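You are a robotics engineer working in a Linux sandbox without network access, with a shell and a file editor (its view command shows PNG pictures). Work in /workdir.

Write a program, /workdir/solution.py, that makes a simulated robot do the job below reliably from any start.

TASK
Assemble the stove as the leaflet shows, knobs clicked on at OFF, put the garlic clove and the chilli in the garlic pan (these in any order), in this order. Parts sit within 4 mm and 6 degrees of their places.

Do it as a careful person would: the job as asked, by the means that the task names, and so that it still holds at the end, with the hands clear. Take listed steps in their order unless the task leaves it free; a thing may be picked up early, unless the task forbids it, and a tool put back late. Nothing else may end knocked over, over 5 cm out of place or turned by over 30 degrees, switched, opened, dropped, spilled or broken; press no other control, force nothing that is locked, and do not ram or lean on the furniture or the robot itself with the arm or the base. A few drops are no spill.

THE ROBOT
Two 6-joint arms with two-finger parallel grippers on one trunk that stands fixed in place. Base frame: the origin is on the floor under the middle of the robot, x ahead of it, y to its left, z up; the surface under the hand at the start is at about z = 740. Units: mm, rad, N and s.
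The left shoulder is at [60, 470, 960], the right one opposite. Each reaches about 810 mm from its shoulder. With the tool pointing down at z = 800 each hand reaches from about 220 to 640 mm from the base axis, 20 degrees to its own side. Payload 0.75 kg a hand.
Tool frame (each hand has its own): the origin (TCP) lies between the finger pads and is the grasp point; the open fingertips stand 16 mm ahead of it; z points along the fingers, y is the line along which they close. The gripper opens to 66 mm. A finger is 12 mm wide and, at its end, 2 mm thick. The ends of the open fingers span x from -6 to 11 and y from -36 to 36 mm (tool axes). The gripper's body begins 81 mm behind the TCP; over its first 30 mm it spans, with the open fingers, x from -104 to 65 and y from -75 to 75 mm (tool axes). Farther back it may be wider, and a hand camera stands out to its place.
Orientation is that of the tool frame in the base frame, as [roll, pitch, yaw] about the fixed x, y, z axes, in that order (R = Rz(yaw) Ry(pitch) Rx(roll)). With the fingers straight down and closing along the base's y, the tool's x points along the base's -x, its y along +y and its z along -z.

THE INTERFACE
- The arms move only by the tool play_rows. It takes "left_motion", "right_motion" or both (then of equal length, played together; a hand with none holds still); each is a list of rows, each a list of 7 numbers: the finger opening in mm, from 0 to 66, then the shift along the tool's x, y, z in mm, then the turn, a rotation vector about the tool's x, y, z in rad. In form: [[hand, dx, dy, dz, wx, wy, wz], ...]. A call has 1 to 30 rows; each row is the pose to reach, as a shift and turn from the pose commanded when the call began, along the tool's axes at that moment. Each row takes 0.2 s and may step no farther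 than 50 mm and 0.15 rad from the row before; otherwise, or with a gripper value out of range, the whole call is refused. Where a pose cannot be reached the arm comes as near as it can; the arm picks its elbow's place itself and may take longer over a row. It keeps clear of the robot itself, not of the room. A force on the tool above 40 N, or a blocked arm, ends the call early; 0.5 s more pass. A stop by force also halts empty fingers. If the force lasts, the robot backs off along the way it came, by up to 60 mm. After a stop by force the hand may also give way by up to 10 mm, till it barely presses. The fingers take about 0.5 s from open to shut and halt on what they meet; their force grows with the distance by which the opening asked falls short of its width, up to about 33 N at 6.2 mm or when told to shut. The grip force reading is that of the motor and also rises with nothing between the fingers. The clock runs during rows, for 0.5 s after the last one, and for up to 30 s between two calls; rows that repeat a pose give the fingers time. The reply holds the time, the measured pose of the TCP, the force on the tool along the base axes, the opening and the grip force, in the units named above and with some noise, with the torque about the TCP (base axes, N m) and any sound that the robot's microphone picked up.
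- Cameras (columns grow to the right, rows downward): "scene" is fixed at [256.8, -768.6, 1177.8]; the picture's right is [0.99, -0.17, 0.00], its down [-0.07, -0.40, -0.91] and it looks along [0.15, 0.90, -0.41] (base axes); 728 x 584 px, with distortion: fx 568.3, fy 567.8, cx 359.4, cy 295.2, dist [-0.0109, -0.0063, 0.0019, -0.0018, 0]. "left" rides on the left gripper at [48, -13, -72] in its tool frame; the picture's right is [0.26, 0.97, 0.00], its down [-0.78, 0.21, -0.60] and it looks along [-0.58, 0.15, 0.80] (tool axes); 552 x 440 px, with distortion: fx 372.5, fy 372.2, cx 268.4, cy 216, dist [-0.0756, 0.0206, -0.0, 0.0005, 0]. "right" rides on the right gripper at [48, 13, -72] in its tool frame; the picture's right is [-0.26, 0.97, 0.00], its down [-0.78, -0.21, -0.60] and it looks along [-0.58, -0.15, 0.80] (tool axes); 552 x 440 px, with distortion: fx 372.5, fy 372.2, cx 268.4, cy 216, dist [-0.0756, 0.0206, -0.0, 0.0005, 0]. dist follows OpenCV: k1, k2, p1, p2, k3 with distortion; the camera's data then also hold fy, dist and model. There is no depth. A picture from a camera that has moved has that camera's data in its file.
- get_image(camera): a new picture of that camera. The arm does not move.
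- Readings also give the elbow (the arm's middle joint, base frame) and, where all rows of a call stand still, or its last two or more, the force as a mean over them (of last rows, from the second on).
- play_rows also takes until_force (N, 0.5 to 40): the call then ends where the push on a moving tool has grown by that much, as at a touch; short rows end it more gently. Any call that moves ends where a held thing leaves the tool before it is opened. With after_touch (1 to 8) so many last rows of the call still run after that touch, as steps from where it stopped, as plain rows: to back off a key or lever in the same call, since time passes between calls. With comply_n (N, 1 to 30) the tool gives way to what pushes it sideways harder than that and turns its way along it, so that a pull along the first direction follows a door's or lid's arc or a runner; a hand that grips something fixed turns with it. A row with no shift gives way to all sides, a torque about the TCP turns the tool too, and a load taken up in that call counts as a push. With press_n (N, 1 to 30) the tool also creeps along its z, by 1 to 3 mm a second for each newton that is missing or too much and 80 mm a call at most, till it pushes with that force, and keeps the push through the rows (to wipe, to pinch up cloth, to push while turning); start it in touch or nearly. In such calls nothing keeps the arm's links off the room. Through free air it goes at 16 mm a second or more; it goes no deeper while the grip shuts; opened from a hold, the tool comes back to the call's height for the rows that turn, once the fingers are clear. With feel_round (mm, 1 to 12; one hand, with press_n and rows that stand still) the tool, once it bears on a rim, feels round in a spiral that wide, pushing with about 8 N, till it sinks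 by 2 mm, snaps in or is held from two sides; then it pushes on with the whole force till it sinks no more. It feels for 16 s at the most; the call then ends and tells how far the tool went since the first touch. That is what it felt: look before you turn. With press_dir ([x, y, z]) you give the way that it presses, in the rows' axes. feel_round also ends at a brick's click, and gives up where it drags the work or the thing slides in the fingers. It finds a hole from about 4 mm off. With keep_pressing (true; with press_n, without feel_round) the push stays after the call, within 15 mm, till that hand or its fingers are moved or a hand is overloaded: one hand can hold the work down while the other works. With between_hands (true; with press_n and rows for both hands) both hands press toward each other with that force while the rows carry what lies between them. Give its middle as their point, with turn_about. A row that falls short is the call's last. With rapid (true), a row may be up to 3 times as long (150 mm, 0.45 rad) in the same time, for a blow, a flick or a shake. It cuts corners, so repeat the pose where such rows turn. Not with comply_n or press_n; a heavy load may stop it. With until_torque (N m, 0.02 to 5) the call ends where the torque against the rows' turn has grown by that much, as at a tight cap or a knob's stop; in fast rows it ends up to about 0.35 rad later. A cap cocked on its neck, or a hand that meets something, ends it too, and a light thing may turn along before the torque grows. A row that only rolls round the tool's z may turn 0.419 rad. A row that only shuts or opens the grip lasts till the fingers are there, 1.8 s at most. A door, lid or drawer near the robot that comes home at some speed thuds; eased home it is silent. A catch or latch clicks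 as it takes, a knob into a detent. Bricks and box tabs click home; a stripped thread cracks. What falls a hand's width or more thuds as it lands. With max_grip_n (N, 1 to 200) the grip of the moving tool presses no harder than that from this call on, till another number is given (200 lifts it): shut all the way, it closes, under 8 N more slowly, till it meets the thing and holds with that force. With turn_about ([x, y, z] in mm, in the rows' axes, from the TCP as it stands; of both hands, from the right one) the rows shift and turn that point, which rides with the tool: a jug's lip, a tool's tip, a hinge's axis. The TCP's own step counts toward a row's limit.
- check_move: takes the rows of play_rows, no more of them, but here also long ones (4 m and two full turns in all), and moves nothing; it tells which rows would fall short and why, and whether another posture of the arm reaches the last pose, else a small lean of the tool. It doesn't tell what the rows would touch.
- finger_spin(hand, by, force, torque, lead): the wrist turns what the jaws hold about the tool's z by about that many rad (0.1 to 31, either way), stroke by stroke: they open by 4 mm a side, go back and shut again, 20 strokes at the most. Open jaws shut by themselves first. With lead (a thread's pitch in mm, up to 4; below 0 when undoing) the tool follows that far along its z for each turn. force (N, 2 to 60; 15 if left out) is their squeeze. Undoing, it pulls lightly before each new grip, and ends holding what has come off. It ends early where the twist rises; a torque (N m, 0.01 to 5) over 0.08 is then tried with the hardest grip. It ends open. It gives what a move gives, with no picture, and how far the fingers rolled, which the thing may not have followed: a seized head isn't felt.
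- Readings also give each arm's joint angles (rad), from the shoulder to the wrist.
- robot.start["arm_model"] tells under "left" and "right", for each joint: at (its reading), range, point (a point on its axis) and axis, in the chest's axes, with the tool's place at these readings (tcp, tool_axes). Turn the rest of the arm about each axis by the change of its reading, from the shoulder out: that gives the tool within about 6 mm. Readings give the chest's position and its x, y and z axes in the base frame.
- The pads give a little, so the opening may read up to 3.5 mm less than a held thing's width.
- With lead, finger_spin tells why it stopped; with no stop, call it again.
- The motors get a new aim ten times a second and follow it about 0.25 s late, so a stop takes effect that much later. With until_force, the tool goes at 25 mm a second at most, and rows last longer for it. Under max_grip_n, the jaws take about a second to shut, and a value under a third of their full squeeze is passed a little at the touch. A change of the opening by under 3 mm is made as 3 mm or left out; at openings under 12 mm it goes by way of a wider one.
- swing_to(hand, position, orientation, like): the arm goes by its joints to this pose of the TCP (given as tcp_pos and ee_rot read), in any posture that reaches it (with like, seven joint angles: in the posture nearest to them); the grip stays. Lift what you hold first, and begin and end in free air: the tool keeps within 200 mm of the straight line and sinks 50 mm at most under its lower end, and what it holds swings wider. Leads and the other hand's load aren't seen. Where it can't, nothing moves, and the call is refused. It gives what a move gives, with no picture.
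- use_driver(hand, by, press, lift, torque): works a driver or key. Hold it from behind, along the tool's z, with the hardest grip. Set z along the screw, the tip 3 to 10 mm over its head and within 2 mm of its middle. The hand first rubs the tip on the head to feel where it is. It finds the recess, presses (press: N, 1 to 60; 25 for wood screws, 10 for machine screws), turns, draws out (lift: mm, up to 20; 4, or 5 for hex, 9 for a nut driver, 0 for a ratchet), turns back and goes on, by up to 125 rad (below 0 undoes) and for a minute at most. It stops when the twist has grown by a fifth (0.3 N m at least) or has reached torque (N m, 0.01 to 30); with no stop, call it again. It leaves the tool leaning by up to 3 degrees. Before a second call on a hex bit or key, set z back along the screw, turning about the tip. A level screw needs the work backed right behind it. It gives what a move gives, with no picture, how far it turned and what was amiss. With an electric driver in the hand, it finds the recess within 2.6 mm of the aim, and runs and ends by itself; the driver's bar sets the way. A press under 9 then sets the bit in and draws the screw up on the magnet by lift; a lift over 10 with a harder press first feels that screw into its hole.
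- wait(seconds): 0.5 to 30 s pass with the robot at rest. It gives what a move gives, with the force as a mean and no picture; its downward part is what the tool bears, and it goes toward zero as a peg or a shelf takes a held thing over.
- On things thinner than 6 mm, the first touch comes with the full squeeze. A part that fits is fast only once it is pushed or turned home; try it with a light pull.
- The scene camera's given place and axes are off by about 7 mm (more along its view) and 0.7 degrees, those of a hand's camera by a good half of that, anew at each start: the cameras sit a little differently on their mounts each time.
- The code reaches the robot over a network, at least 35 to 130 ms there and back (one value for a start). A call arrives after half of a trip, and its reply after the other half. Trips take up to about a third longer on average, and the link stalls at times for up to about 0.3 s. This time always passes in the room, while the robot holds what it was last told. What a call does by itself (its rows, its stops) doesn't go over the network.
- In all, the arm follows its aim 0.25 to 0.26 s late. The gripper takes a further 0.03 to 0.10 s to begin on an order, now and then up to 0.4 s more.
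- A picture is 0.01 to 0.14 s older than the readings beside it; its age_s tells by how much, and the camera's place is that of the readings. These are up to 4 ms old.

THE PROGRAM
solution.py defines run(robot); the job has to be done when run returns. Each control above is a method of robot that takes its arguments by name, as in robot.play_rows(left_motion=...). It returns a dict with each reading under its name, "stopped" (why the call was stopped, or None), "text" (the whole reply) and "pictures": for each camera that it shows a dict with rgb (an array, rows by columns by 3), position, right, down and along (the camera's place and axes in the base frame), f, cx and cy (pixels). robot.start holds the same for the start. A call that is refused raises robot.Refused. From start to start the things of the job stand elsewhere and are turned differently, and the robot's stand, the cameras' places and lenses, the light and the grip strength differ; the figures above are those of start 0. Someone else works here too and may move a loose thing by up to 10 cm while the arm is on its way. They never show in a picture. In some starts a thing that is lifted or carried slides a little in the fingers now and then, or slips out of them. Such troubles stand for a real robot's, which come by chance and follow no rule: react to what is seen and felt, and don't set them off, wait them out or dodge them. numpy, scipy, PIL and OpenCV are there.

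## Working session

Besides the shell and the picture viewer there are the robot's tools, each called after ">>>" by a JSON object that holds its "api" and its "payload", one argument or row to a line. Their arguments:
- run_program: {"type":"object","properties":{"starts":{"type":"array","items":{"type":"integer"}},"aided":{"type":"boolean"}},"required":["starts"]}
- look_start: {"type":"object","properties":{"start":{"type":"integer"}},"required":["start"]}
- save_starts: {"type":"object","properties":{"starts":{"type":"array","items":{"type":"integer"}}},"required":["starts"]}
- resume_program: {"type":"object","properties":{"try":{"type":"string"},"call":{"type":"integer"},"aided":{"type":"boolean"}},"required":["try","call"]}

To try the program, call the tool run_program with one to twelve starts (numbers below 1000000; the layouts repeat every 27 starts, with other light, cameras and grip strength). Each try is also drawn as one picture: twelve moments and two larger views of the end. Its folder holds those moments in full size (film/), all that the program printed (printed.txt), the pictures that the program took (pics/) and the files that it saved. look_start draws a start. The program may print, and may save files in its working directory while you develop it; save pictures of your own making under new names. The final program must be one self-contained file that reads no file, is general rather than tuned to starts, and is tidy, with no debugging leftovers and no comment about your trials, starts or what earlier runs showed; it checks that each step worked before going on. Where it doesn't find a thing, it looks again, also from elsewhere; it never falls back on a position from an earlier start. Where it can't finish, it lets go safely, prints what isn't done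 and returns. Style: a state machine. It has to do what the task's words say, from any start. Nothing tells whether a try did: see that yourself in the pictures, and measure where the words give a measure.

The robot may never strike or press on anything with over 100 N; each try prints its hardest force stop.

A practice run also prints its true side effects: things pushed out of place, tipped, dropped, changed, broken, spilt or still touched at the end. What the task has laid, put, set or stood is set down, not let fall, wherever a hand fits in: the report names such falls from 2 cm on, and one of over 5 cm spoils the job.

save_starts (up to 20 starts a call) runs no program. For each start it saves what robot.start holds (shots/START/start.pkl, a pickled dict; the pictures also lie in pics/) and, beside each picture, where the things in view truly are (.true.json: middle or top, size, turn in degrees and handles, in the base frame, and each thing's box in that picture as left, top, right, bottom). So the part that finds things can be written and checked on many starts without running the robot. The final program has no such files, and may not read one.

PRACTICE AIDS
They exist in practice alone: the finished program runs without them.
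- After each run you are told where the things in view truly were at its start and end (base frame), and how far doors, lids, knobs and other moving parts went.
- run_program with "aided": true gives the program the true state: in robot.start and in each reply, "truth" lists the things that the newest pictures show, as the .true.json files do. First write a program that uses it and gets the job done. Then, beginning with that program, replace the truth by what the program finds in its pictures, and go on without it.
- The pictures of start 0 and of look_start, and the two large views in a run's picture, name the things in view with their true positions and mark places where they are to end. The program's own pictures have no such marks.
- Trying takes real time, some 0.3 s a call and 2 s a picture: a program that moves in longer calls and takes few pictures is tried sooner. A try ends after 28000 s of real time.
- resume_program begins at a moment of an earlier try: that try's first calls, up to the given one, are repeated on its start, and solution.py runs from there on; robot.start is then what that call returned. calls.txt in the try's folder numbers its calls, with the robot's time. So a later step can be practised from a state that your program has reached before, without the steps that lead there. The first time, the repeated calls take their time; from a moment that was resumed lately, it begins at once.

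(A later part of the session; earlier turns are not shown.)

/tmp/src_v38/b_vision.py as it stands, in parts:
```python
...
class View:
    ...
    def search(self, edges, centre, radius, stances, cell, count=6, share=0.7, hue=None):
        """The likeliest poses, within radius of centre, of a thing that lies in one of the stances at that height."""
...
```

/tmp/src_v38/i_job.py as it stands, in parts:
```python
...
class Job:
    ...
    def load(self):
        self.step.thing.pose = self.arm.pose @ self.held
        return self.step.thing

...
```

```bash
cd /workdir; grep JUDGE runs/038_start*/out.txt | cut -c10-330; cd tools; python ev.py 38 | cut -c1-200 | head -150
```

```text
start185/out.txt:JUDGE OK worst 3.3 stove [ 0. -0.] t=1454
start193/out.txt:JUDGE OK worst 2.7 stove [0. 0.] t=1409
start195/out.txt:JUDGE OK worst 1.7 stove [ 1. -0.] t=1287
start196/out.txt:JUDGE OK worst 2.6 stove [0. 0.] t=1324
start204/out.txt:JUDGE OK worst 3.6 stove [ 0. -0.] t=1377
start207/out.txt:JUDGE OK worst 2.5 stove [-1.5  5.2] t=1283
start208/out.txt:JUDGE BAD drip bowl [4. 2. 0.] yaw 0 tilt 0 worst 4.4 stove [0. 0.] t=1328
start212/out.txt:JUDGE OK worst 2.3 stove [ 0. -0.] t=1624
start213/out.txt:JUDGE OK worst 2.9 stove [0. 0.] t=1272
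start214/out.txt:JUDGE BAD pan [ 3. -2.  0.] yaw -1 tilt None worst 4.1 stove [0. 0.] t=1490
start225/out.txt:JUDGE OK worst 3.0 stove [ 0. -0.] t=1549
start226/out.txt:JUDGE OK worst 2.9 stove [0. 0.] t=1217

== 185
[bowl small t1 l 44] #117  0.70 UNSEEN slid (-28 16 -43|35 -18 8) at (17 -141 832|33 21 69) T(37 -128 864|21 -35) w 7.1; #125  0.62 UNSEEN slid (-8 7 -14|12 -6 2) at (29 -131 812|11 7 62) T(34 -130 82
[small head t1 r 33] #185  0.65 UNSEEN slid (-1 -0 1|0 0 1) at (-102 -192 829|0 0 30) T(-102 -193 853|1 -66) w 43.1
[small head t2 l 0] #210 STOP ['in row 6 (left hand): the held thing left the tool; ']; #210 blocked [-64.  -29  10] [0 0 0]; #216 EXAMINE g1 0.92 mid(-98 -180 766) lean 173 -> None T(-85 -187 832|0 -
[spoon t2 l 0] #521  0.70 UNSEEN slid (0 0 0|0 -0 0) at (-0 1 841|0 -0 -0) T(-1 1 847|0 -90) w 13.0
[pan small t2 l 29] CHECK FAILED CENTRE 2.29; #599 CENTRE CHECK (35 -130 844|0 0 -125)
[chilli pan t1 r 17] #660  0.56 UNSEEN slid (0 0 1|0 0 -0) at (-137 -396 768|0 -0 0) T(-132 -397 776|0 3) w 18.0
[chilli pan t2 l 9] #685  0.57 UNSEEN slid (0 0 1|-0 0 -0) at (30 -110 870|-0 0 15) T(32 -110 877|0 18) w 18.0; JUDGE OK worst 3 stove [ 0. -0.] t=1454
== 193
[bowl small t1 r 44] #152  0.64 UNSEEN slid (-30 -10 -42|35 12 -5) at (13 -137 830|32 20 10) T(30 -125 857|26 -72) w 6.8; #162  0.57 UNSEEN slid (-30 -10 -42|35 12 -5) at (9 -142 783|33 17 11) T(32 -1
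[knob small t2 l 0] #489 STOP ['the left tool went since the first touch: [-0.1, 0.4, -7]', 'in row 10 (left hand): it sank and bears again,; #490 feel
[pan small t1 l 29] #572  NONE 0.54 (40 -130 844|0 0 -124) T(35 -123 848| -128); #574  NONE 0.76 (40 -130 844|0 0 -124) T(35 -123 848| -128); #576  NONE 0.93 (40 -130 844|0 0 -124) T(35 -123 848| -128
[chilli pan t1 r 17] #679  NONE 0.00 (132 -471 744|-0 -0 5) T(51 -461 752|0 6); #682 EX g0 0.99 mid(49 -462 753) lean 0 T(51 -461 752|0 6)
[chilli pan t3 l 17] #727  0.42 UNSEEN slid (0 0 -0|0 -0 -0) at (32 -149 873|-0 -0 -15) T(33 -149 883|0 -14) w 18.2; JUDGE OK worst 2 stove [0. 0.] t=1409
== 195
[bowl large t2 l 44] #111  0.63 UNSEEN slid (10 15 -31|-18 -20 -5) at (27 136 842|2 -27 40) T(28 130 854|29 -42) w 7.7
[small cap he t2 l 0] #351 feel
[knob large t2 l 0] #454 STOP ['the left tool went since the first touch: [-1.3, 0.3, -9]', 'heard: snap', 'in row 10 (left hand): it sank a; #455 feel
[knob small t2 l 0] #496 STOP ['the left tool went since the first touch: [-1.6, 1.6, -8]', 'in row 10 (left hand): it sank and bears again,; #497 feel
[pan small t1 l 29] CHECK FAILED CENTRE 1.30; #590 CENTRE CHECK (35 -130 844|0 0 -125)
[garlic pan t2 l 0] #632  0.68 UNSEEN slid (-1 0 0|0 0 -0) at (31 -109 872|-0 0 15) T(33 -110 881|0 22) w 17.5
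[chilli pan t1 r 0] #653  0.55 UNSEEN slid (-1 0 -0|0 0 0) at (-118 -185 835|0 -0 -0) T(-117 -184 844|0 4) w 17.8
[chilli pan t2 l 0] #672  0.61 UNSEEN slid (-1 0 -1|0 -0 0) at (26 -147 872|-0 0 -30) T(28 -149 881|0 -27) w 17.1; JUDGE OK worst 1 stove [ 1. -0.] t=1287
== 196
[bowl small t1 r 44] #140  0.54 UNSEEN slid (-12 -3 -26|21 5 -1) at (36 -133 847|16 15 29) T(39 -127 866|18 -57) w 7.0; #152  0.66 UNSEEN slid (-9 -1 -15|13 4 1) at (32 -131 811|9 10 31) T(35 -129 823
[small head t1 r 26] #203  NONE 0.18 (292 -485 744|-0 -0 -0) T(283 -407 766|0 -90); #206 EX g0 0.88 mid(281 -407 766) lean 0 T(283 -407 766|0 -90)
[small cap he t1 l 17] #320 feel
[pan support  t1 l 0] #340  0.47 UNSEEN slid (1 0 0|-0 0 0) at (33 128 836|0 0 -0) T(32 127 854|0 -90) w 3.6; #343  0.57 UNSEEN slid (1 0 0|-0 0 0) at (35 130 822|-0 -0 -0) T(35 129 840|1 -90) w 3.6
[pan small t1 l 29] CHECK FAILED CENTRE 2.31; #542 CENTRE CHECK (35 -130 844|0 0 -125); #555  NONE 0.96 (35 -130 844|0 0 -125) T(36 -131 848| -123); CHECK FAILED CENTRE 1.09; #568 CENTRE CHECK (35 -13
[chilli pan t1 r 17] #633  0.51 UNSEEN slid (-0 0 -1|-0 0 0) at (-122 -185 830|0 0 31) T(-122 -185 840|0 32) w 17.9
[chilli pan t2 l 17] JUDGE OK worst 2 stove [0. 0.] t=1324
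== 204
[pan small t1 l 29] CHECK FAILED CENTRE 3.49; #565 CENTRE CHECK (35 -130 844|0 0 -125); CHECK FAILED CENTRE 1.56; #585 CENTRE CHECK (35 -130 844|0 0 -125); CHECK FAILED CENTRE 1.21; #609 CENTRE CHECK 
[chilli pan t1 r 17] #672  0.48 UNSEEN slid (0 0 -0|-0 -0 0) at (-119 -187 832|-0 0 30) T(-119 -186 842|1 34) w 17.2
[chilli pan t2 l 9] #688  0.39 UNSEEN slid (0 0 0|-0 0 -0) at (31 -148 872|-0 0 -15) T(34 -149 881|0 -14) w 18.1; JUDGE OK worst 3 stove [ 0. -0.] t=1377
== 207
[small cap he t1 r 8] #331 STOP ['the right tool went since the first touch: [-1.4, -4.1, -5]', 'in row 10 (right hand): it sank and bears aga; #332 feel
[knob large t2 l 0] #440 STOP ['the left tool went since the first touch: [0.0, 1.0, -9]', 'heard: snap', 'in row 10 (left hand): it sank an; #441 feel
[spoon t2 l 9] #524 RELOCATE True (375 128 -0|-0 -0 6); CHECK FAILED CHECK 1.81; CHECK FAILED PLAN 1.91
[chilli pan t1 r 9] #637  0.56 UNSEEN slid (0 0 1|-0 0 0) at (10 -124 865|0 0 75) T(9 -119 874|0 77) w 18.0; #652 REVIEW CHECK (25 138 816|-0 1 27); CHECK FAILED PLAN 6.24
[pan support  t3 l 1] JUDGE OK worst 2 stove [-1  5] t=1283
== 208
[pan small t1 l 30] CHECK FAILED CENTRE 3.00; #553 CENTRE CHECK (35 -130 844|0 0 -125); CHECK FAILED CENTRE 1.20; #574 CENTRE CHECK (35 -130 844|0 0 -125)
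[garlic pan t2 l 9] #615  NONE 0.58 (-119 -183 810|0 0 15) T(-119 -173 818|66 10); #618 EX g2 0.95 mid(-121 -173 818) lean 0 T(-119 -173 818|66 10)
[garlic pan t3 l 0] #636  0.66 UNSEEN slid (-0 0 -0|0 0 0) at (26 -110 873|-0 0 31) T(26 -110 882|67 30) w 18.3
[chilli pan t1 r 17] #665  0.41 UNSEEN slid (0 0 -0|0 -0 -0) at (-123 -182 838|0 -0 16) T(-121 -181 846|6 22) w 17.4
[chilli pan t2 l 9] #686  0.39 UNSEEN slid (-0 0 0|0 -0 -0) at (30 -149 872|-0 0 -15) T(33 -149 881|0 -14) w 18.1; JUDGE BAD drip bowl [4. 2. 0.] yaw 0 tilt 0 worst 4 stove [0. 0.] t=1328
== 212
[bowl small t1 l 44] #115 STOP ['in row 9 (left hand): the held thing left the tool; ']; #115 blocked [ 116.  -196    0] [-0  1 -2]; #122 EX g0 0.96 mid(121 -368 757) lean 0 T(125 -369 757|0 -95)
[small head t2 l 0] #244 STOP ['in row 9 (left hand): the held thing left the tool; ']; #244 blocked [-28 -13  18] [ 2.  -0  0]; #250 EX g0 0.94 mid(-62 -176 837) lean 0 T(-61 -177 837|0 -58)
[small cap he t1 l 9] #355 feel
[knob small t1 r 26] #486 STOP ['in row 6 (right hand): the held thing left the tool; ']; #486 blocked [ -40.  -267.   -10] [ 0.  -1 -1]; #492 EX g0 0.98 mid(-137 -469 754) lean 0 T(-134 -472 756|0 -6
[spoon t1 r 33] #557 STOP ['in row 6 (right hand): the held thing left the tool; ']; #557 blocked [  71 -324  -35] [-0 -0 -2]; #563 EX g0 0.95 mid(87 -568 755) lean 0 T(91 -568 757|0 -96)
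[spoon t2 r 34] #575 STOP ['in row 6 (right hand): the held thing left the tool; ']; #575 blocked [-1 -1  0] [ 1  0 -0]; #581 EX g0 0.95 mid(84 -568 755) lean 0 T(89 -569 757|0 -96)
[spoon t3 r 40] #596  0.65 UNSEEN slid (1 0 0|-0 -0 1) at (-27 -177 869|-0 0 75) T(-28 -180 876|1 -16) w 13.2
[garlic pan t2 l 9] #709  0.56 UNSEEN slid (-1 0 1|0 -0 -0) at (37 -108 870|-0 -0 -0) T(40 -108 878|3 9) w 17.5
[chilli pan t1 r 17] #735  0.54 UNSEEN slid (-0 0 1|-0 0 0) at (-135 -396 769|-0 -0 -0) T(-129 -397 777|1 3) w 17.5
[chilli pan t2 l 9] #762  0.52 UNSEEN slid (-0 0 -2|0 0 -0) at (30 -149 869|0 -0 -15) T(34 -150 876|7 -9) w 17.4; JUDGE OK worst 2 stove [ 0. -0.] t=1624
== 213
[knob large t2 l 0] #409 STOP ['in row 2 (left hand): the force on the tool passed its limit at 49 N (the readings are from after the stop);
[pan small t1 l 29] #540  NONE 0.97 (38 -134 844|0 0 -124) T(37 -136 848| -123); CHECK FAILED CENTRE 3.11; #553 CENTRE CHECK (35 -130 844|0 0 -125); #563  NONE 0.97 (35 -130 844|0 0 -125) T(34 -132 84
[chilli pan t2 l 9] JUDGE OK worst 2 stove [0. 0.] t=1272
== 214
[spoon t2 l 0] CHECK FAILED PLAN 1.16
[spoon t3 l 0] CHECK FAILED PLAN 1.01
[spoon t4 l 0] CHECK FAILED PLAN 1.66
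[pan small t1 l 30] CHECK FAILED CENTRE 3.51; #694 CENTRE CHECK (35 -130 844|0 0 -125); CHECK FAILED CENTRE 2.39; #715 CENTRE CHECK (35 -130 844|0 0 -125); CHECK FAILED CENTRE 1.73; #735 CENTRE CHECK 
[garlic pan t1 r 0] #765  0.60 UNSEEN slid (0 0 -0|-0 0 0) at (-120 -183 835|0 -0 -15) T(-118 -183 845|4 -8) w 17.7
[garlic pan t2 l 0] #780  0.62 UNSEEN slid (0 0 -1|-0 -0 -0) at (34 -109 872|0 0 -0) T(39 -108 881|0 8) w 17.7
[chilli pan t1 r 0] #802  0.54 UNSEEN slid (-2 0 -2|0 -0 -0) at (-122 -182 833|0 0 0) T(-120 -182 841|4 1) w 17.7
[chilli pan t2 l 0] #818  0.52 UNSEEN slid (1 0 1|-0 0 -0) at (20 -143 870|-0 0 -45) T(24 -145 879|0 -44) w 18.0; JUDGE BAD pan [ 3. -2.  0.] yaw -1 tilt None worst 4 stove [0. 0.] t=1490
== 225
[bowl large t1 r 44] #87 STOP ['in row 10 (right hand): the held thing left the tool; ']; #87 blocked [  -3 -168    4] [-1 -0  0]; #93 EX g0 0.87 mid(-29 -409 762) lean 3 T(-27 -409 764|7 -95)
[large head t1 l 0] #193 STOP ['in row 9 (left hand): the held thing left the tool; ']; #193 blocked [-169.  -429   14] [-3  8 -0]; #200 EX g1 0.95 mid(-106 -354 768) lean 65 T(-103 -356 768|65 47)
[large head t2 r 28] #230 EX g0 0.95 mid(-102 -197 832) lean 0 T(-101 -197 832|0 129)
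[small cap he t2 l 0] #419 feel
[spoon t1 r 17] #594  0.67 UNSEEN slid (-0 0 1|0 0 -1) at (-26 -180 866|-0 0 74) T(-25 -180 873|0 -15) w 13.0
[pan small t1 l 29] CHECK FAILED CENTRE 1.63; #669 CENTRE CHECK (35 -130 844|0 0 -125)
[chilli pan t1 r 17] #741  0.33 UNSEEN slid (-1 0 -0|0 0 0) at (-118 -184 830|0 0 15) T(-116 -184 839|0 18) w 17.2
[chilli pan t2 l 9] #764  0.41 UNSEEN slid (0 0 -0|-0 0 -0) at (31 -146 874|-0 0 -15) T(34 -147 883|1 -14) w 18.1; JUDGE OK worst 3 stove [ 0. -0.] t=1549
== 226
[bowl large t2 l 44] #113  0.70 UNSEEN slid (11 15 -30|-18 -18 -5) at (29 134 845|6 -25 55) T(30 128 856|28 -29) w 7.6
[large cap he t2 l 0] #307 feel
[chilli pan t1 r 0] #616  0.44 UNSEEN slid (3 0 1|-0 -0 -0) at (-121 -386 770|0 0 30) T(-120 -386 779|2 38) w 17.2
[chilli pan t2 l 0] #634  0.48 UNSEEN slid (0 0 0|-0 0 -0) at (54 -139 871|-0 0 60) T(53 -137 878|0 61) w 18.1; JUDGE OK worst 2 stove [0. 0.] t=1217
```

```bash
cd /workdir; sed -n 70,100p dev/trace.py; python3 -c "
import json;d=json.load(open('shots/25/pics/000_scene.true.json'));print(json.dumps(d)[:1500])"; grep -A70 "PLAN pan on the small burner try 1" runs/038_start214/out.txt | grep "track\|CHECK\|CENTRE\|load\|RELOC" | cut -c1-190
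```

```text
    ROBOT.get_image(camera="scene"); last = {}
    for e in LOG:
        if e["t"] == "call":
            now = {}
            for t in e["o"].get("truth") or []: now.setdefault(t["name"], []).append(t)
            for name, ts in now.items():
                c = lambda t: np.array(t.get("centre", t.get("top")))
                old = sorted(last.get(name, []), key=lambda o: -min(np.linalg.norm(c(o) - c(t)) for t in ts))
                last[name] = (ts + old)[:max(len(ts), len(GOALS.get(name, [0])))]
    if not last: return
    b = last["table stove body"][0]; S = upright(*b["centre"][:2], 0, np.radians(b["yaw"] + 90)); bad = []; worst = 0
    for name, goals in GOALS.items():
        for g in goals:
            d, t = min(((apply(inverse(S), t.get("centre", t.get("top"))) - g[:3], t) for t in last.get(name, [])), key=lambda a: np.linalg.norm(a[0]), default=(np.ones(3) * 999, {}))
            yaw = wrap(t.get("yaw", 0) - b["yaw"] - g[3], g[4]) if len(g) > 3 else 0
            food = name in ("garlic clove", "chilli"); off = np.linalg.norm(d) if not food else max(np.hypot(*d[:2]) / 14, abs(d[2]) / 2); worst = max(worst, off * (not food))
            if off > 4 or not food and np.hypot(yaw, t.get("tilt") or 0) > 6: bad.append("%s %s yaw %.0f tilt %s" % (name, d.round(), yaw, t.get("tilt")))
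    note("JUDGE", "BAD " + "; ".join(bad) if bad else "OK", "worst %.1f" % worst, "stove", apply(inverse(STOVE_T[0]), b["centre"])[:2], "t=%.0f" % ROBOT.clock)
def main(robot):
    job = Job(robot); tweak(job); job.run(); judge()
{"time_s": 0.0, "things": [{"name": "table stove body", "centre": [417.0, 206.0, 780.0], "size": [480.0, 280.0, 81.0], "yaw": -91.0, "tilt": 0, "foot_top_z": [740.0, 821.0], "box": [237, 220, 430, 346]}, {"name": "drip bowl", "centre": [631.0, -171.0, 757.0], "size": [152.0, 152.0, 27.0], "yaw": -91.0, "tilt": 0, "foot_top_z": [744.0, 771.0], "box": [455, 327, 554, 378]}, {"name": "large burner head", "centre": [334.0, -123.0, 766.0], "size": [56.0, 56.0, 44.0], "yaw": -91.0, "tilt": 0, "foot_top_z": [744.0, 787.0], "box": [292, 339, 329, 375]}, {"name": "large burner cap", "centre": [434.0, -286.0, 749.0], "size": [58.0, 58.0, 11.0], "yaw": -91.0, "tilt": 0, "foot_top_z": [744.0, 755.0], "box": [383, 397, 425, 425]}, {"name": "pan support", "centre": [609.0, 580.0, 761.0], "size": [182.0, 182.0, 34.0], "yaw": -90.0, "tilt": 0, "foot_top_z": [744.0, 778.0], "box": [326, 206, 415, 241]}, {"name": "drip bowl", "centre": [459.0, -169.0, 757.0], "size": [152.0, 152.0, 27.0], "yaw": -91.0, "tilt": 0, "foot_top_z": [744.0, 771.0], "box": [347, 338, 448, 391]}, {"name": "small burner head", "centre": [669.0, -292.0, 766.0], "size": [44.0, 44.0, 44.0], "yaw": -91.0, "tilt": 0, "foot_top_z": [744.0, 787.0], "box": [548, 364, 580, 401]}, {"name": "small burner cap", "centre": [333.0, -203.0, 749.0], "size": [46.0, 46.0, 11.0], "yaw": -91.0, "tilt": 0, "foot_top_z": [744.0, 755.0], "box": [304, 381, 336, 402]}, {"name": "pan support", "centre": [401.0, 580.0, 761.0], "size": [182.0, 182
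   #654 track d[0. 0. 0.] 0.94 (290.7 25.9 740.8|-0.2 0.5 -87) was (-0.5 -0.4 -1.5|0.3 0.5 -0) T(291 28 744| -86)
   #664 load d[0. 0. 0.] 0.92  slid (-1.1 -8.8 -4.2|3.3 2.5 -4) at (25.4 -126.1 924.6|0.1 -4.8 -129) T(31 -127 925| -128) w 3.8
   #672 load d[0. 0. 0.] 0.92  slid (-0.9 -9.5 -4.1|3.6 2.6 -5) at (33.1 -130.3 876.2|-1.1 -4.1 -125) T(40 -132 876| -124) w 3.8
   #683 track d[0. 0. 0.] 0.94 (41.5 -135.2 844.5|0.1 0.1 -124) was (-3.9 0.2 -0.5|0.0 0.0 -1) T(43 -135 848| -123)
   #685 track d[0. 0. 0.] 0.94 (41.8 -135.8 843.8|0.1 0.4 -124) was (-0.3 0.5 0.7|0.1 0.1 0) T(43 -135 848| -123)
#686 RELOCATE False (377.1 209.1 0.0|0.0 0.0 6)
   CHECK FAILED CENTRE 3.51
#694 CENTRE CHECK (35.0 -130.0 844.0|0.0 0.0 -125)
   #704 track d[0. 0. 0.] 0.95 (32.3 -133.5 844.4|0.1 0.1 -120) was (2.7 3.5 -0.4|0.0 0.0 -5) T(34 -133 848| -120)
   #706 track d[0. 0. 0.] 0.93 (32.3 -134.0 844.1|0.2 0.3 -121) was (0.0 0.5 0.3|0.1 0.1 0) T(34 -133 848| -120)
#707 RELOCATE False (377.1 209.1 0.0|0.0 0.0 6)
   CHECK FAILED CENTRE 2.39
#715 CENTRE CHECK (35.0 -130.0 844.0|0.0 0.0 -125)
   #724 track d[0. 0. 0.] 0.97 (31.2 -132.9 844.3|0.1 0.1 -125) was (3.8 2.9 -0.3|0.0 0.0 -0) T(33 -132 848| -124)
   #726 track d[0. 0. 0.] 0.95 (31.6 -133.7 844.1|0.2 0.3 -125) was (-0.4 0.8 0.3|0.1 0.1 0) T(33 -132 848| -124)
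#727 RELOCATE False (377.1 209.1 0.0|0.0 0.0 6)
   CHECK FAILED CENTRE 1.73
#735 CENTRE CHECK (35.0 -130.0 844.0|0.0 0.0 -125)
   #745 track d[0. 0. 0.] 0.97 (35.9 -132.3 844.5|0.1 0.0 -126) was (-0.9 2.3 -0.5|0.0 0.0 1) T(38 -132 848| -126)
   #747 track d[0. 0. 0.] 0.94 (36.3 -133.4 843.8|0.1 0.3 -126) was (-0.4 1.0 0.7|0.1 0.0 0) T(38 -132 848| -126)
#748 RELOCATE False (377.1 209.1 0.0|0.0 0.0 6)
   CHECK done 1.06
   #758 track d[0. 0. 0.] 1.00 (90.9 -494.8 744.3|-0.1 0.0 -23) was (-0.5 -0.1 -0.2|-0.0 0.0 1) T(97 -494 753|0 -20)
   #765 load d[ 0.3 -0.  -0.9] 0.60 UNSEEN slid (0.6 0.0 -0.0|-0.2 0.2 0) at (-120.6 -183.0 835.6|0.1 -0.0 -15) T(-118 -183 845|4 -8) w 17.7
   #774 track d[ 0.4  0.1 -0.3] 0.78 (-120.4 -185.4 810.3|-0.1 0.0 -16) was (0.4 -0.4 -0.3|0.0 0.0 1) T(-117 -186 819|0 -8)
   #780 load d[0. 0. 0.] 0.62 UNSEEN slid (0.4 0.0 -1.3|-0.1 -0.3 -0) at (34.8 -109.8 872.4|0.0 0.1 -0) T(39 -108 881|0 8) w 17.7
   #789 track d[0. 0. 0.] 0.99 (34.4 -107.1 847.1|-0.1 -0.0 3) was (-0.6 -0.6 -0.1|0.0 0.0 -3) T(37 -106 857|0 8)
   CHECK done 0.14
   #791 track d[0. 0. 0.] 0.98 (34.6 -107.1 847.1|-0.1 -0.0 3) was (-0.2 0.1 -0.1|0.0 0.0 -1) T(37 -106 857|0 8)
   #794 track d[0. 0. 0.] 0.86 (175.6 -494.5 744.3|0.0 0.0 5) was (-0.0 -0.7 0.1|0.0 -0.0 0) T(182 -493 752|0 5)
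   #802 load d[ 0.2 -0.3 -1. ] 0.54 UNSEEN slid (-2.5 0.0 -2.4|0.4 -0.1 -0) at (-122.7 -182.9 833.4|0.0 0.1 0) T(-120 -182 841|4 1) w 17.7
   #811 track d[ 0.4 -0.1 -0. ] 0.73 (-118.8 -183.4 810.1|-0.0 0.0 0) was (-0.1 -0.6 -0.1|0.0 0.0 -0) T(-116 -184 818|0 1)
   #818 load d[0. 0. 0.] 0.52 UNSEEN slid (1.5 0.0 1.7|-0.3 0.3 -0) at (20.6 -143.4 870.7|-0.1 0.3 -45) T(24 -145 879|0 -44) w 18.0
   #826 track d[0. 0. 0.] 0.90 (26.0 -141.3 847.1|0.1 -0.0 -48) was (-3.8 -3.4 -0.1|0.0 0.0 3) T(29 -143 855|36 -46)
   CHECK done 0.27
```

```bash
cd /workdir/tools; cat > t119.py <<'EOF'
import re,glob,collections,numpy as np
seqs=[]
for f in sorted(glob.glob('/workdir/runs/03[3-8]_start*/out.txt')):
    name=None; s=[]
    for l in open(f):
        m=re.search(r't=\d+ PLAN (.*?) try',l)
        if m:
            name=m.group(1)
            if name.startswith('pan on') and s: s.append('R')
        m=re.search(r'CHECK (done|FAILED \w+) ([\d.]+)',l)
        if m and name and name.startswith('pan on'): s.append(round(float(m.group(2))*2.8,1))
    if s: seqs.append(s)
print(len(seqs)); print(' | '.join(' '.join(map(str,s)) for s in seqs))
fin=np.array([s[-1] for s in seqs if s[-1]!='R']); print(np.percentile(fin,[25,50,75,90,100]))
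EOF
python t119.py; grep -n "^PAN\|^HANDLE_SIDE" -A4 ../src/e_parts.py
```

```text
57
6.6 1.7 | 3.8 1.7 | 4.8 3.0 | 5.5 2.0 | 4.6 0.8 | 9.3 R 4.4 3.0 | 2.1 | 2.0 | 5.3 4.0 1.4 | 1.3 | 7.9 2.4 | 12.0 4.3 2.2 | 1.9 | 4.1 2.1 | 9.3 2.4 | 3.2 3.6 1.2 | 5.2 3.2 1.0 | 10.5 3.0 2.2 | 6.0 R 0.7 | 1.9 | 21.3 R 2.3 | 4.8 1.5 | 3.4 1.1 | 13.4 9.8 4.3 8.8 4.0 R 6.2 R 2.0 | 5.9 1.6 | 2.5 | 21.9 15.6 10.3 5.3 3.1 | 8.5 7.4 3.2 4.5 1.8 | 5.0 3.1 0.5 | 11.3 6.6 1.6 | 0.4 | 6.5 4.8 2.1 | 6.5 3.5 1.5 | 12.7 7.6 2.0 | 7.5 2.5 | 11.5 6.2 1.2 | 0.8 | 1.9 | 4.1 4.5 1.7 | 12.0 4.3 3.1 | 10.7 R 9.7 6.1 4.6 2.7 | 5.6 1.0 | 4.2 2.4 | 2.0 | 5.1 1.3 | 6.4 1.6 | 9.0 4.5 1.2 | 3.6 0.6 | 6.5 3.1 1.4 | 9.8 4.4 3.4 1.4 | 0.6 | 8.4 3.4 1.9 | 1.9 | 8.7 5.3 2.1 | 9.8 6.7 4.8 3.0 | 4.6 1.2 | 1.3
[1.3  1.8  2.1  2.58 3.1 ]
288:HANDLE_SIDE = np.array([125.0, 8.4, 43.0])
289-
290-BOWL = Kind("drip bowl", ring(75.8, 25.5, count=72) + ring(32.7, 2.5, count=48)
291-            + ring(50.7, 2.5, outward=-0.7, up=0.7, count=48) + ring(76, 17.5, outward=1, up=-0.1, count=48),
292-            [Solid(27, 76, hollow=48, flare=1.0)], rim_pinches(71.8, 21.0, 10, 0.77, ROUND, (0, -0.3, 0.3)), 8, 18,
--
309:PAN = Kind("garlic pan", ring(86.3, 33.9, count=72) + ring(81.3, 33.4, [ANY, DARK] * 30, count=60),
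310-           [Solid(38, 87, hollow=66), Solid(61, 10, (62, 0), (145, 0))],
311-           [grasp for slope in (0.5, 0.35) for grasp in rim_pinches(
312-               78.5, 25, 12, slope, np.radians(np.arange(20, 341, 8)), np.linspace(-0.625, 0.625, 11))], 5, 26,
313-           2 * np.pi, handle_edges(), slack=0.8, levels=(TABLE_Z, GRATE_Z), hang=0.6, heel=(65, 0), rim=(86, 0, 30))
--
320:PAN.may_lie([0.0])
321-KNOB.may_topple(Figure([lathed((19.5, 0), (17.7, 8)), box_points((-17.3, 17.3), (-5.5, 5.5), (8, 25))], DARK),
322-                (0.5, 1.0, 1.5, 1.85, 2.25, 2.7, np.pi), (0, np.pi / 2), waist=5, tipping=0.8, width=38, gape=54)
```

```bash
cd /workdir/tools; cat t43.py; python t43.py 38_207 "pan support" 380 706 | head -30;  python t43.py 38_207 "table stove body" 0 706 | head; grep -n "PLAN" ../runs/038_start207/out.txt | tail -22 | cut -c1-200
```

```text
from rl import *
r=Run(sys.argv[1]); name=sys.argv[2]; last=None
for n in sorted(r.calls):
    if n<int(sys.argv[3]) or n>int(sys.argv[4]): continue
    ts=[t for t in r.calls[n]['o'].get('truth',[]) or [] if t['name']==name]
    s=['%s y%s t%s %s'%(apply(inverse(r.S),t.get('centre',t.get('top'))).round(0),t['yaw'],t.get('tilt'),t.get('foot_top_z')) for t in ts]
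    if s and s!=last: print(n,s); last=s
380 ['[ 36. 130. 827.] y-84.0 t0 [810.0, 844.0]', '[ 22. 403. 761.] y-93.0 t0 [744.0, 778.0]']
381 ['[ 36. 130. 827.] y-84.0 t0 [810.0, 844.0]', '[ 22. 404. 761.] y-93.0 t0 [744.0, 778.0]']
382 ['[ 36. 130. 827.] y-84.0 t0 [810.0, 844.0]', '[ 20. 404. 781.] y-93.0 t0 [763.0, 799.0]']
383 ['[ 36. 130. 827.] y-84.0 t0 [810.0, 844.0]', '[ 32.  -1. 883.] y-154.0 t1 [864.0, 901.0]']
384 ['[ 36. 130. 827.] y-84.0 t0 [810.0, 844.0]', '[  33. -129.  854.] y-174.0 t0 [836.0, 872.0]']
386 ['[ 36. 130. 827.] y-84.0 t0 [810.0, 844.0]', '[  36. -127.  838.] y-174.0 t1 [820.0, 856.0]']
387 ['[ 36. 130. 827.] y-84.0 t0 [810.0, 844.0]', '[  35. -127.  838.] y-174.0 t1 [820.0, 856.0]']
388 ['[ 36. 130. 827.] y-84.0 t0 [810.0, 844.0]', '[  35. -127.  837.] y-174.0 t1 [819.0, 855.0]']
389 ['[ 36. 130. 827.] y-84.0 t0 [810.0, 844.0]', '[  34. -127.  839.] y-174.0 t1 [820.0, 858.0]']
390 ['[ 36. 130. 827.] y-84.0 t0 [810.0, 844.0]', '[  35. -128.  838.] y-174.0 t0 [820.0, 856.0]']
392 ['[ 36. 130. 827.] y-84.0 t0 [810.0, 844.0]', '[  35. -129.  838.] y-174.0 t0 [821.0, 856.0]']
393 ['[ 36. 130. 827.] y-84.0 t0 [810.0, 844.0]', '[  36. -129.  839.] y-174.0 t0 [821.0, 856.0]']
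394 ['[ 36. 130. 827.] y-84.0 t0 [810.0, 844.0]', '[  36. -129.  838.] y-174.0 t0 [821.0, 856.0]']
395 ['[ 36. 130. 827.] y-84.0 t0 [810.0, 844.0]', '[  35. -128.  838.] y-174.0 t1 [820.0, 856.0]']
396 ['[ 36. 130. 827.] y-84.0 t0 [810.0, 844.0]', '[  36. -128.  838.] y-174.0 t0 [821.0, 856.0]']
397 ['[ 36. 130. 827.] y-84.0 t0 [810.0, 844.0]', '[  36. -128.  831.] y-174.0 t1 [814.0, 849.0]']
398 ['[ 36. 130. 827.] y-84.0 t0 [810.0, 844.0]', '[  36. -129.  829.] y-174.0 t0 [811.0, 847.0]']
399 ['[ 36. 130. 827.] y-84.0 t0 [810.0, 844.0]', '[  36. -129.  827.] y-174.0 t0 [810.0, 845.0]']
400 ['[ 36. 130. 827.] y-84.0 t0 [810.0, 844.0]', '[  36. -129.  827.] y-174.0 t0 [810.0, 844.0]']
470 ['[ 22. 142. 838.] y-56.0 t3 [814.0, 861.0]', '[  35. -123.  827.] y-173.0 t0 [810.0, 844.0]']
471 ['[ 23. 142. 834.] y-55.0 t1 [815.0, 853.0]', '[  35. -123.  827.] y-173.0 t0 [810.0, 844.0]']
493 ['[ 23. 142. 834.] y-55.0 t1 [815.0, 853.0]', '[  36. -123.  827.] y-173.0 t0 [810.0, 844.0]']
562 ['[ 22. 142. 834.] y-55.0 t1 [815.0, 853.0]', '[  36. -123.  827.] y-173.0 t0 [810.0, 844.0]']
564 ['[ 21. 144. 834.] y-56.0 t1 [815.0, 853.0]', '[  36. -123.  827.] y-173.0 t0 [810.0, 844.0]']
565 ['[ 21. 144. 834.] y-57.0 t1 [815.0, 853.0]', '[  36. -123.  827.] y-173.0 t0 [810.0, 844.0]']
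672 ['[ 21. 144. 834.] y-56.0 t1 [815.0, 853.0]', '[  36. -123.  827.] y-173.0 t0 [810.0, 844.0]']
673 ['[ 18. 146. 849.] y-57.0 t1 [831.0, 867.0]', '[  36. -123.  827.] y-173.0 t0 [810.0, 844.0]']
674 ['[ 31. 136. 857.] y-83.0 t0 [839.0, 874.0]', '[  36. -123.  827.] y-173.0 t0 [810.0, 844.0]']
676 ['[ 31. 135. 840.] y-83.0 t0 [822.0, 857.0]', '[  36. -123.  827.] y-173.0 t0 [810.0, 844.0]']
678 ['[ 31. 135. 837.] y-83.0 t0 [820.0, 855.0]', '[  36. -123.  827.] y-173.0 t0 [810.0, 844.0]']
1 ['[  0.  -0. 780.] y-84.0 t0 [740.0, 821.0]']
470 ['[ -1.   5. 780.] y-83.0 t0 [740.0, 821.0]']
193:#445 PLAN -> State.REVIEW knob on the small burner's spindle
194:#446 REVIEW PLAN None
195:#445 t=846 PLAN knob on the small burner's spindle try 1 right cost 1.1 tilt 0 from (-145.9 -528.5 743.9|-0.0 0.1 -45) to (-104.0 -130.0 811.0|0.0 0.0 0) 
212:#479 PLAN -> State.REVIEW spoon in its rest
213:#480 REVIEW PLAN None
214:#479 t=899 PLAN spoon in its rest try 1 right cost 2.2 tilt 0 from (99.3 -562.6 752.9|-0.2 0.1 -6) to (-30.0 -178.0 844.0|0.0 0.0 74) 
222:#494 t=928 PLAN spoon in its rest try 2 left cost 1.4 tilt 9 from (-29.5 -178.6 844.0|0.0 0.0 75) to (0.0 0.0 811.0|0.0 0.0 0) 
239:   CHECK FAILED PLAN 1.91
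240:#543 t=1014 PLAN spoon in its rest try 3 left cost 0.7 tilt 0 from (4.4 -3.1 809.1|-0.2 -0.2 -0) to (0.0 0.0 811.0|0.0 0.0 0) 
253:#569 PLAN -> State.REVIEW pan on the small burner
256:#570 REVIEW PLAN (37.0 -128.2 809.0|-0.1 -0.1 0)
257:#573 t=1057 PLAN pan on the small burner try 1 left cost 2.0 tilt 29 from (289.8 -57.2 740.4|0.1 0.1 -99) to (35.0 -130.0 844.0|0.0 0.0 -125) 
270:#599 PLAN -> State.REVIEW garlic clove in the pan
271:#600 REVIEW PLAN None
272:#599 t=1100 PLAN garlic clove in the pan try 1 right cost 1.6 tilt 9 from (27.2 -496.0 744.1|-0.1 0.0 -29) to (40.2 -149.3 847.0|0.0 0.0 15) 
283:#624 PLAN -> State.REVIEW chilli in the pan
285:#625 REVIEW PLAN (38.5 -148.2 847.1|0.0 -0.0 19)
286:#626 t=1147 PLAN chilli in the pan try 1 right cost 1.6 tilt 9 from (111.7 -506.4 744.2|0.0 -0.0 -2) to (15.7 -124.8 847.0|0.0 0.0 75) 
296:#651 PLAN -> State.REVIEW None
303:   CHECK FAILED PLAN 6.24
304:#667 t=1228 PLAN pan support over the large burner try 3 left cost 0.6 tilt 1 from (25.0 138.7 816.0|-0.6 1.0 27) to (35.0 130.0 810.0|0.0 0.0 0) 
317:#690 PLAN -> State.REVIEW None
```

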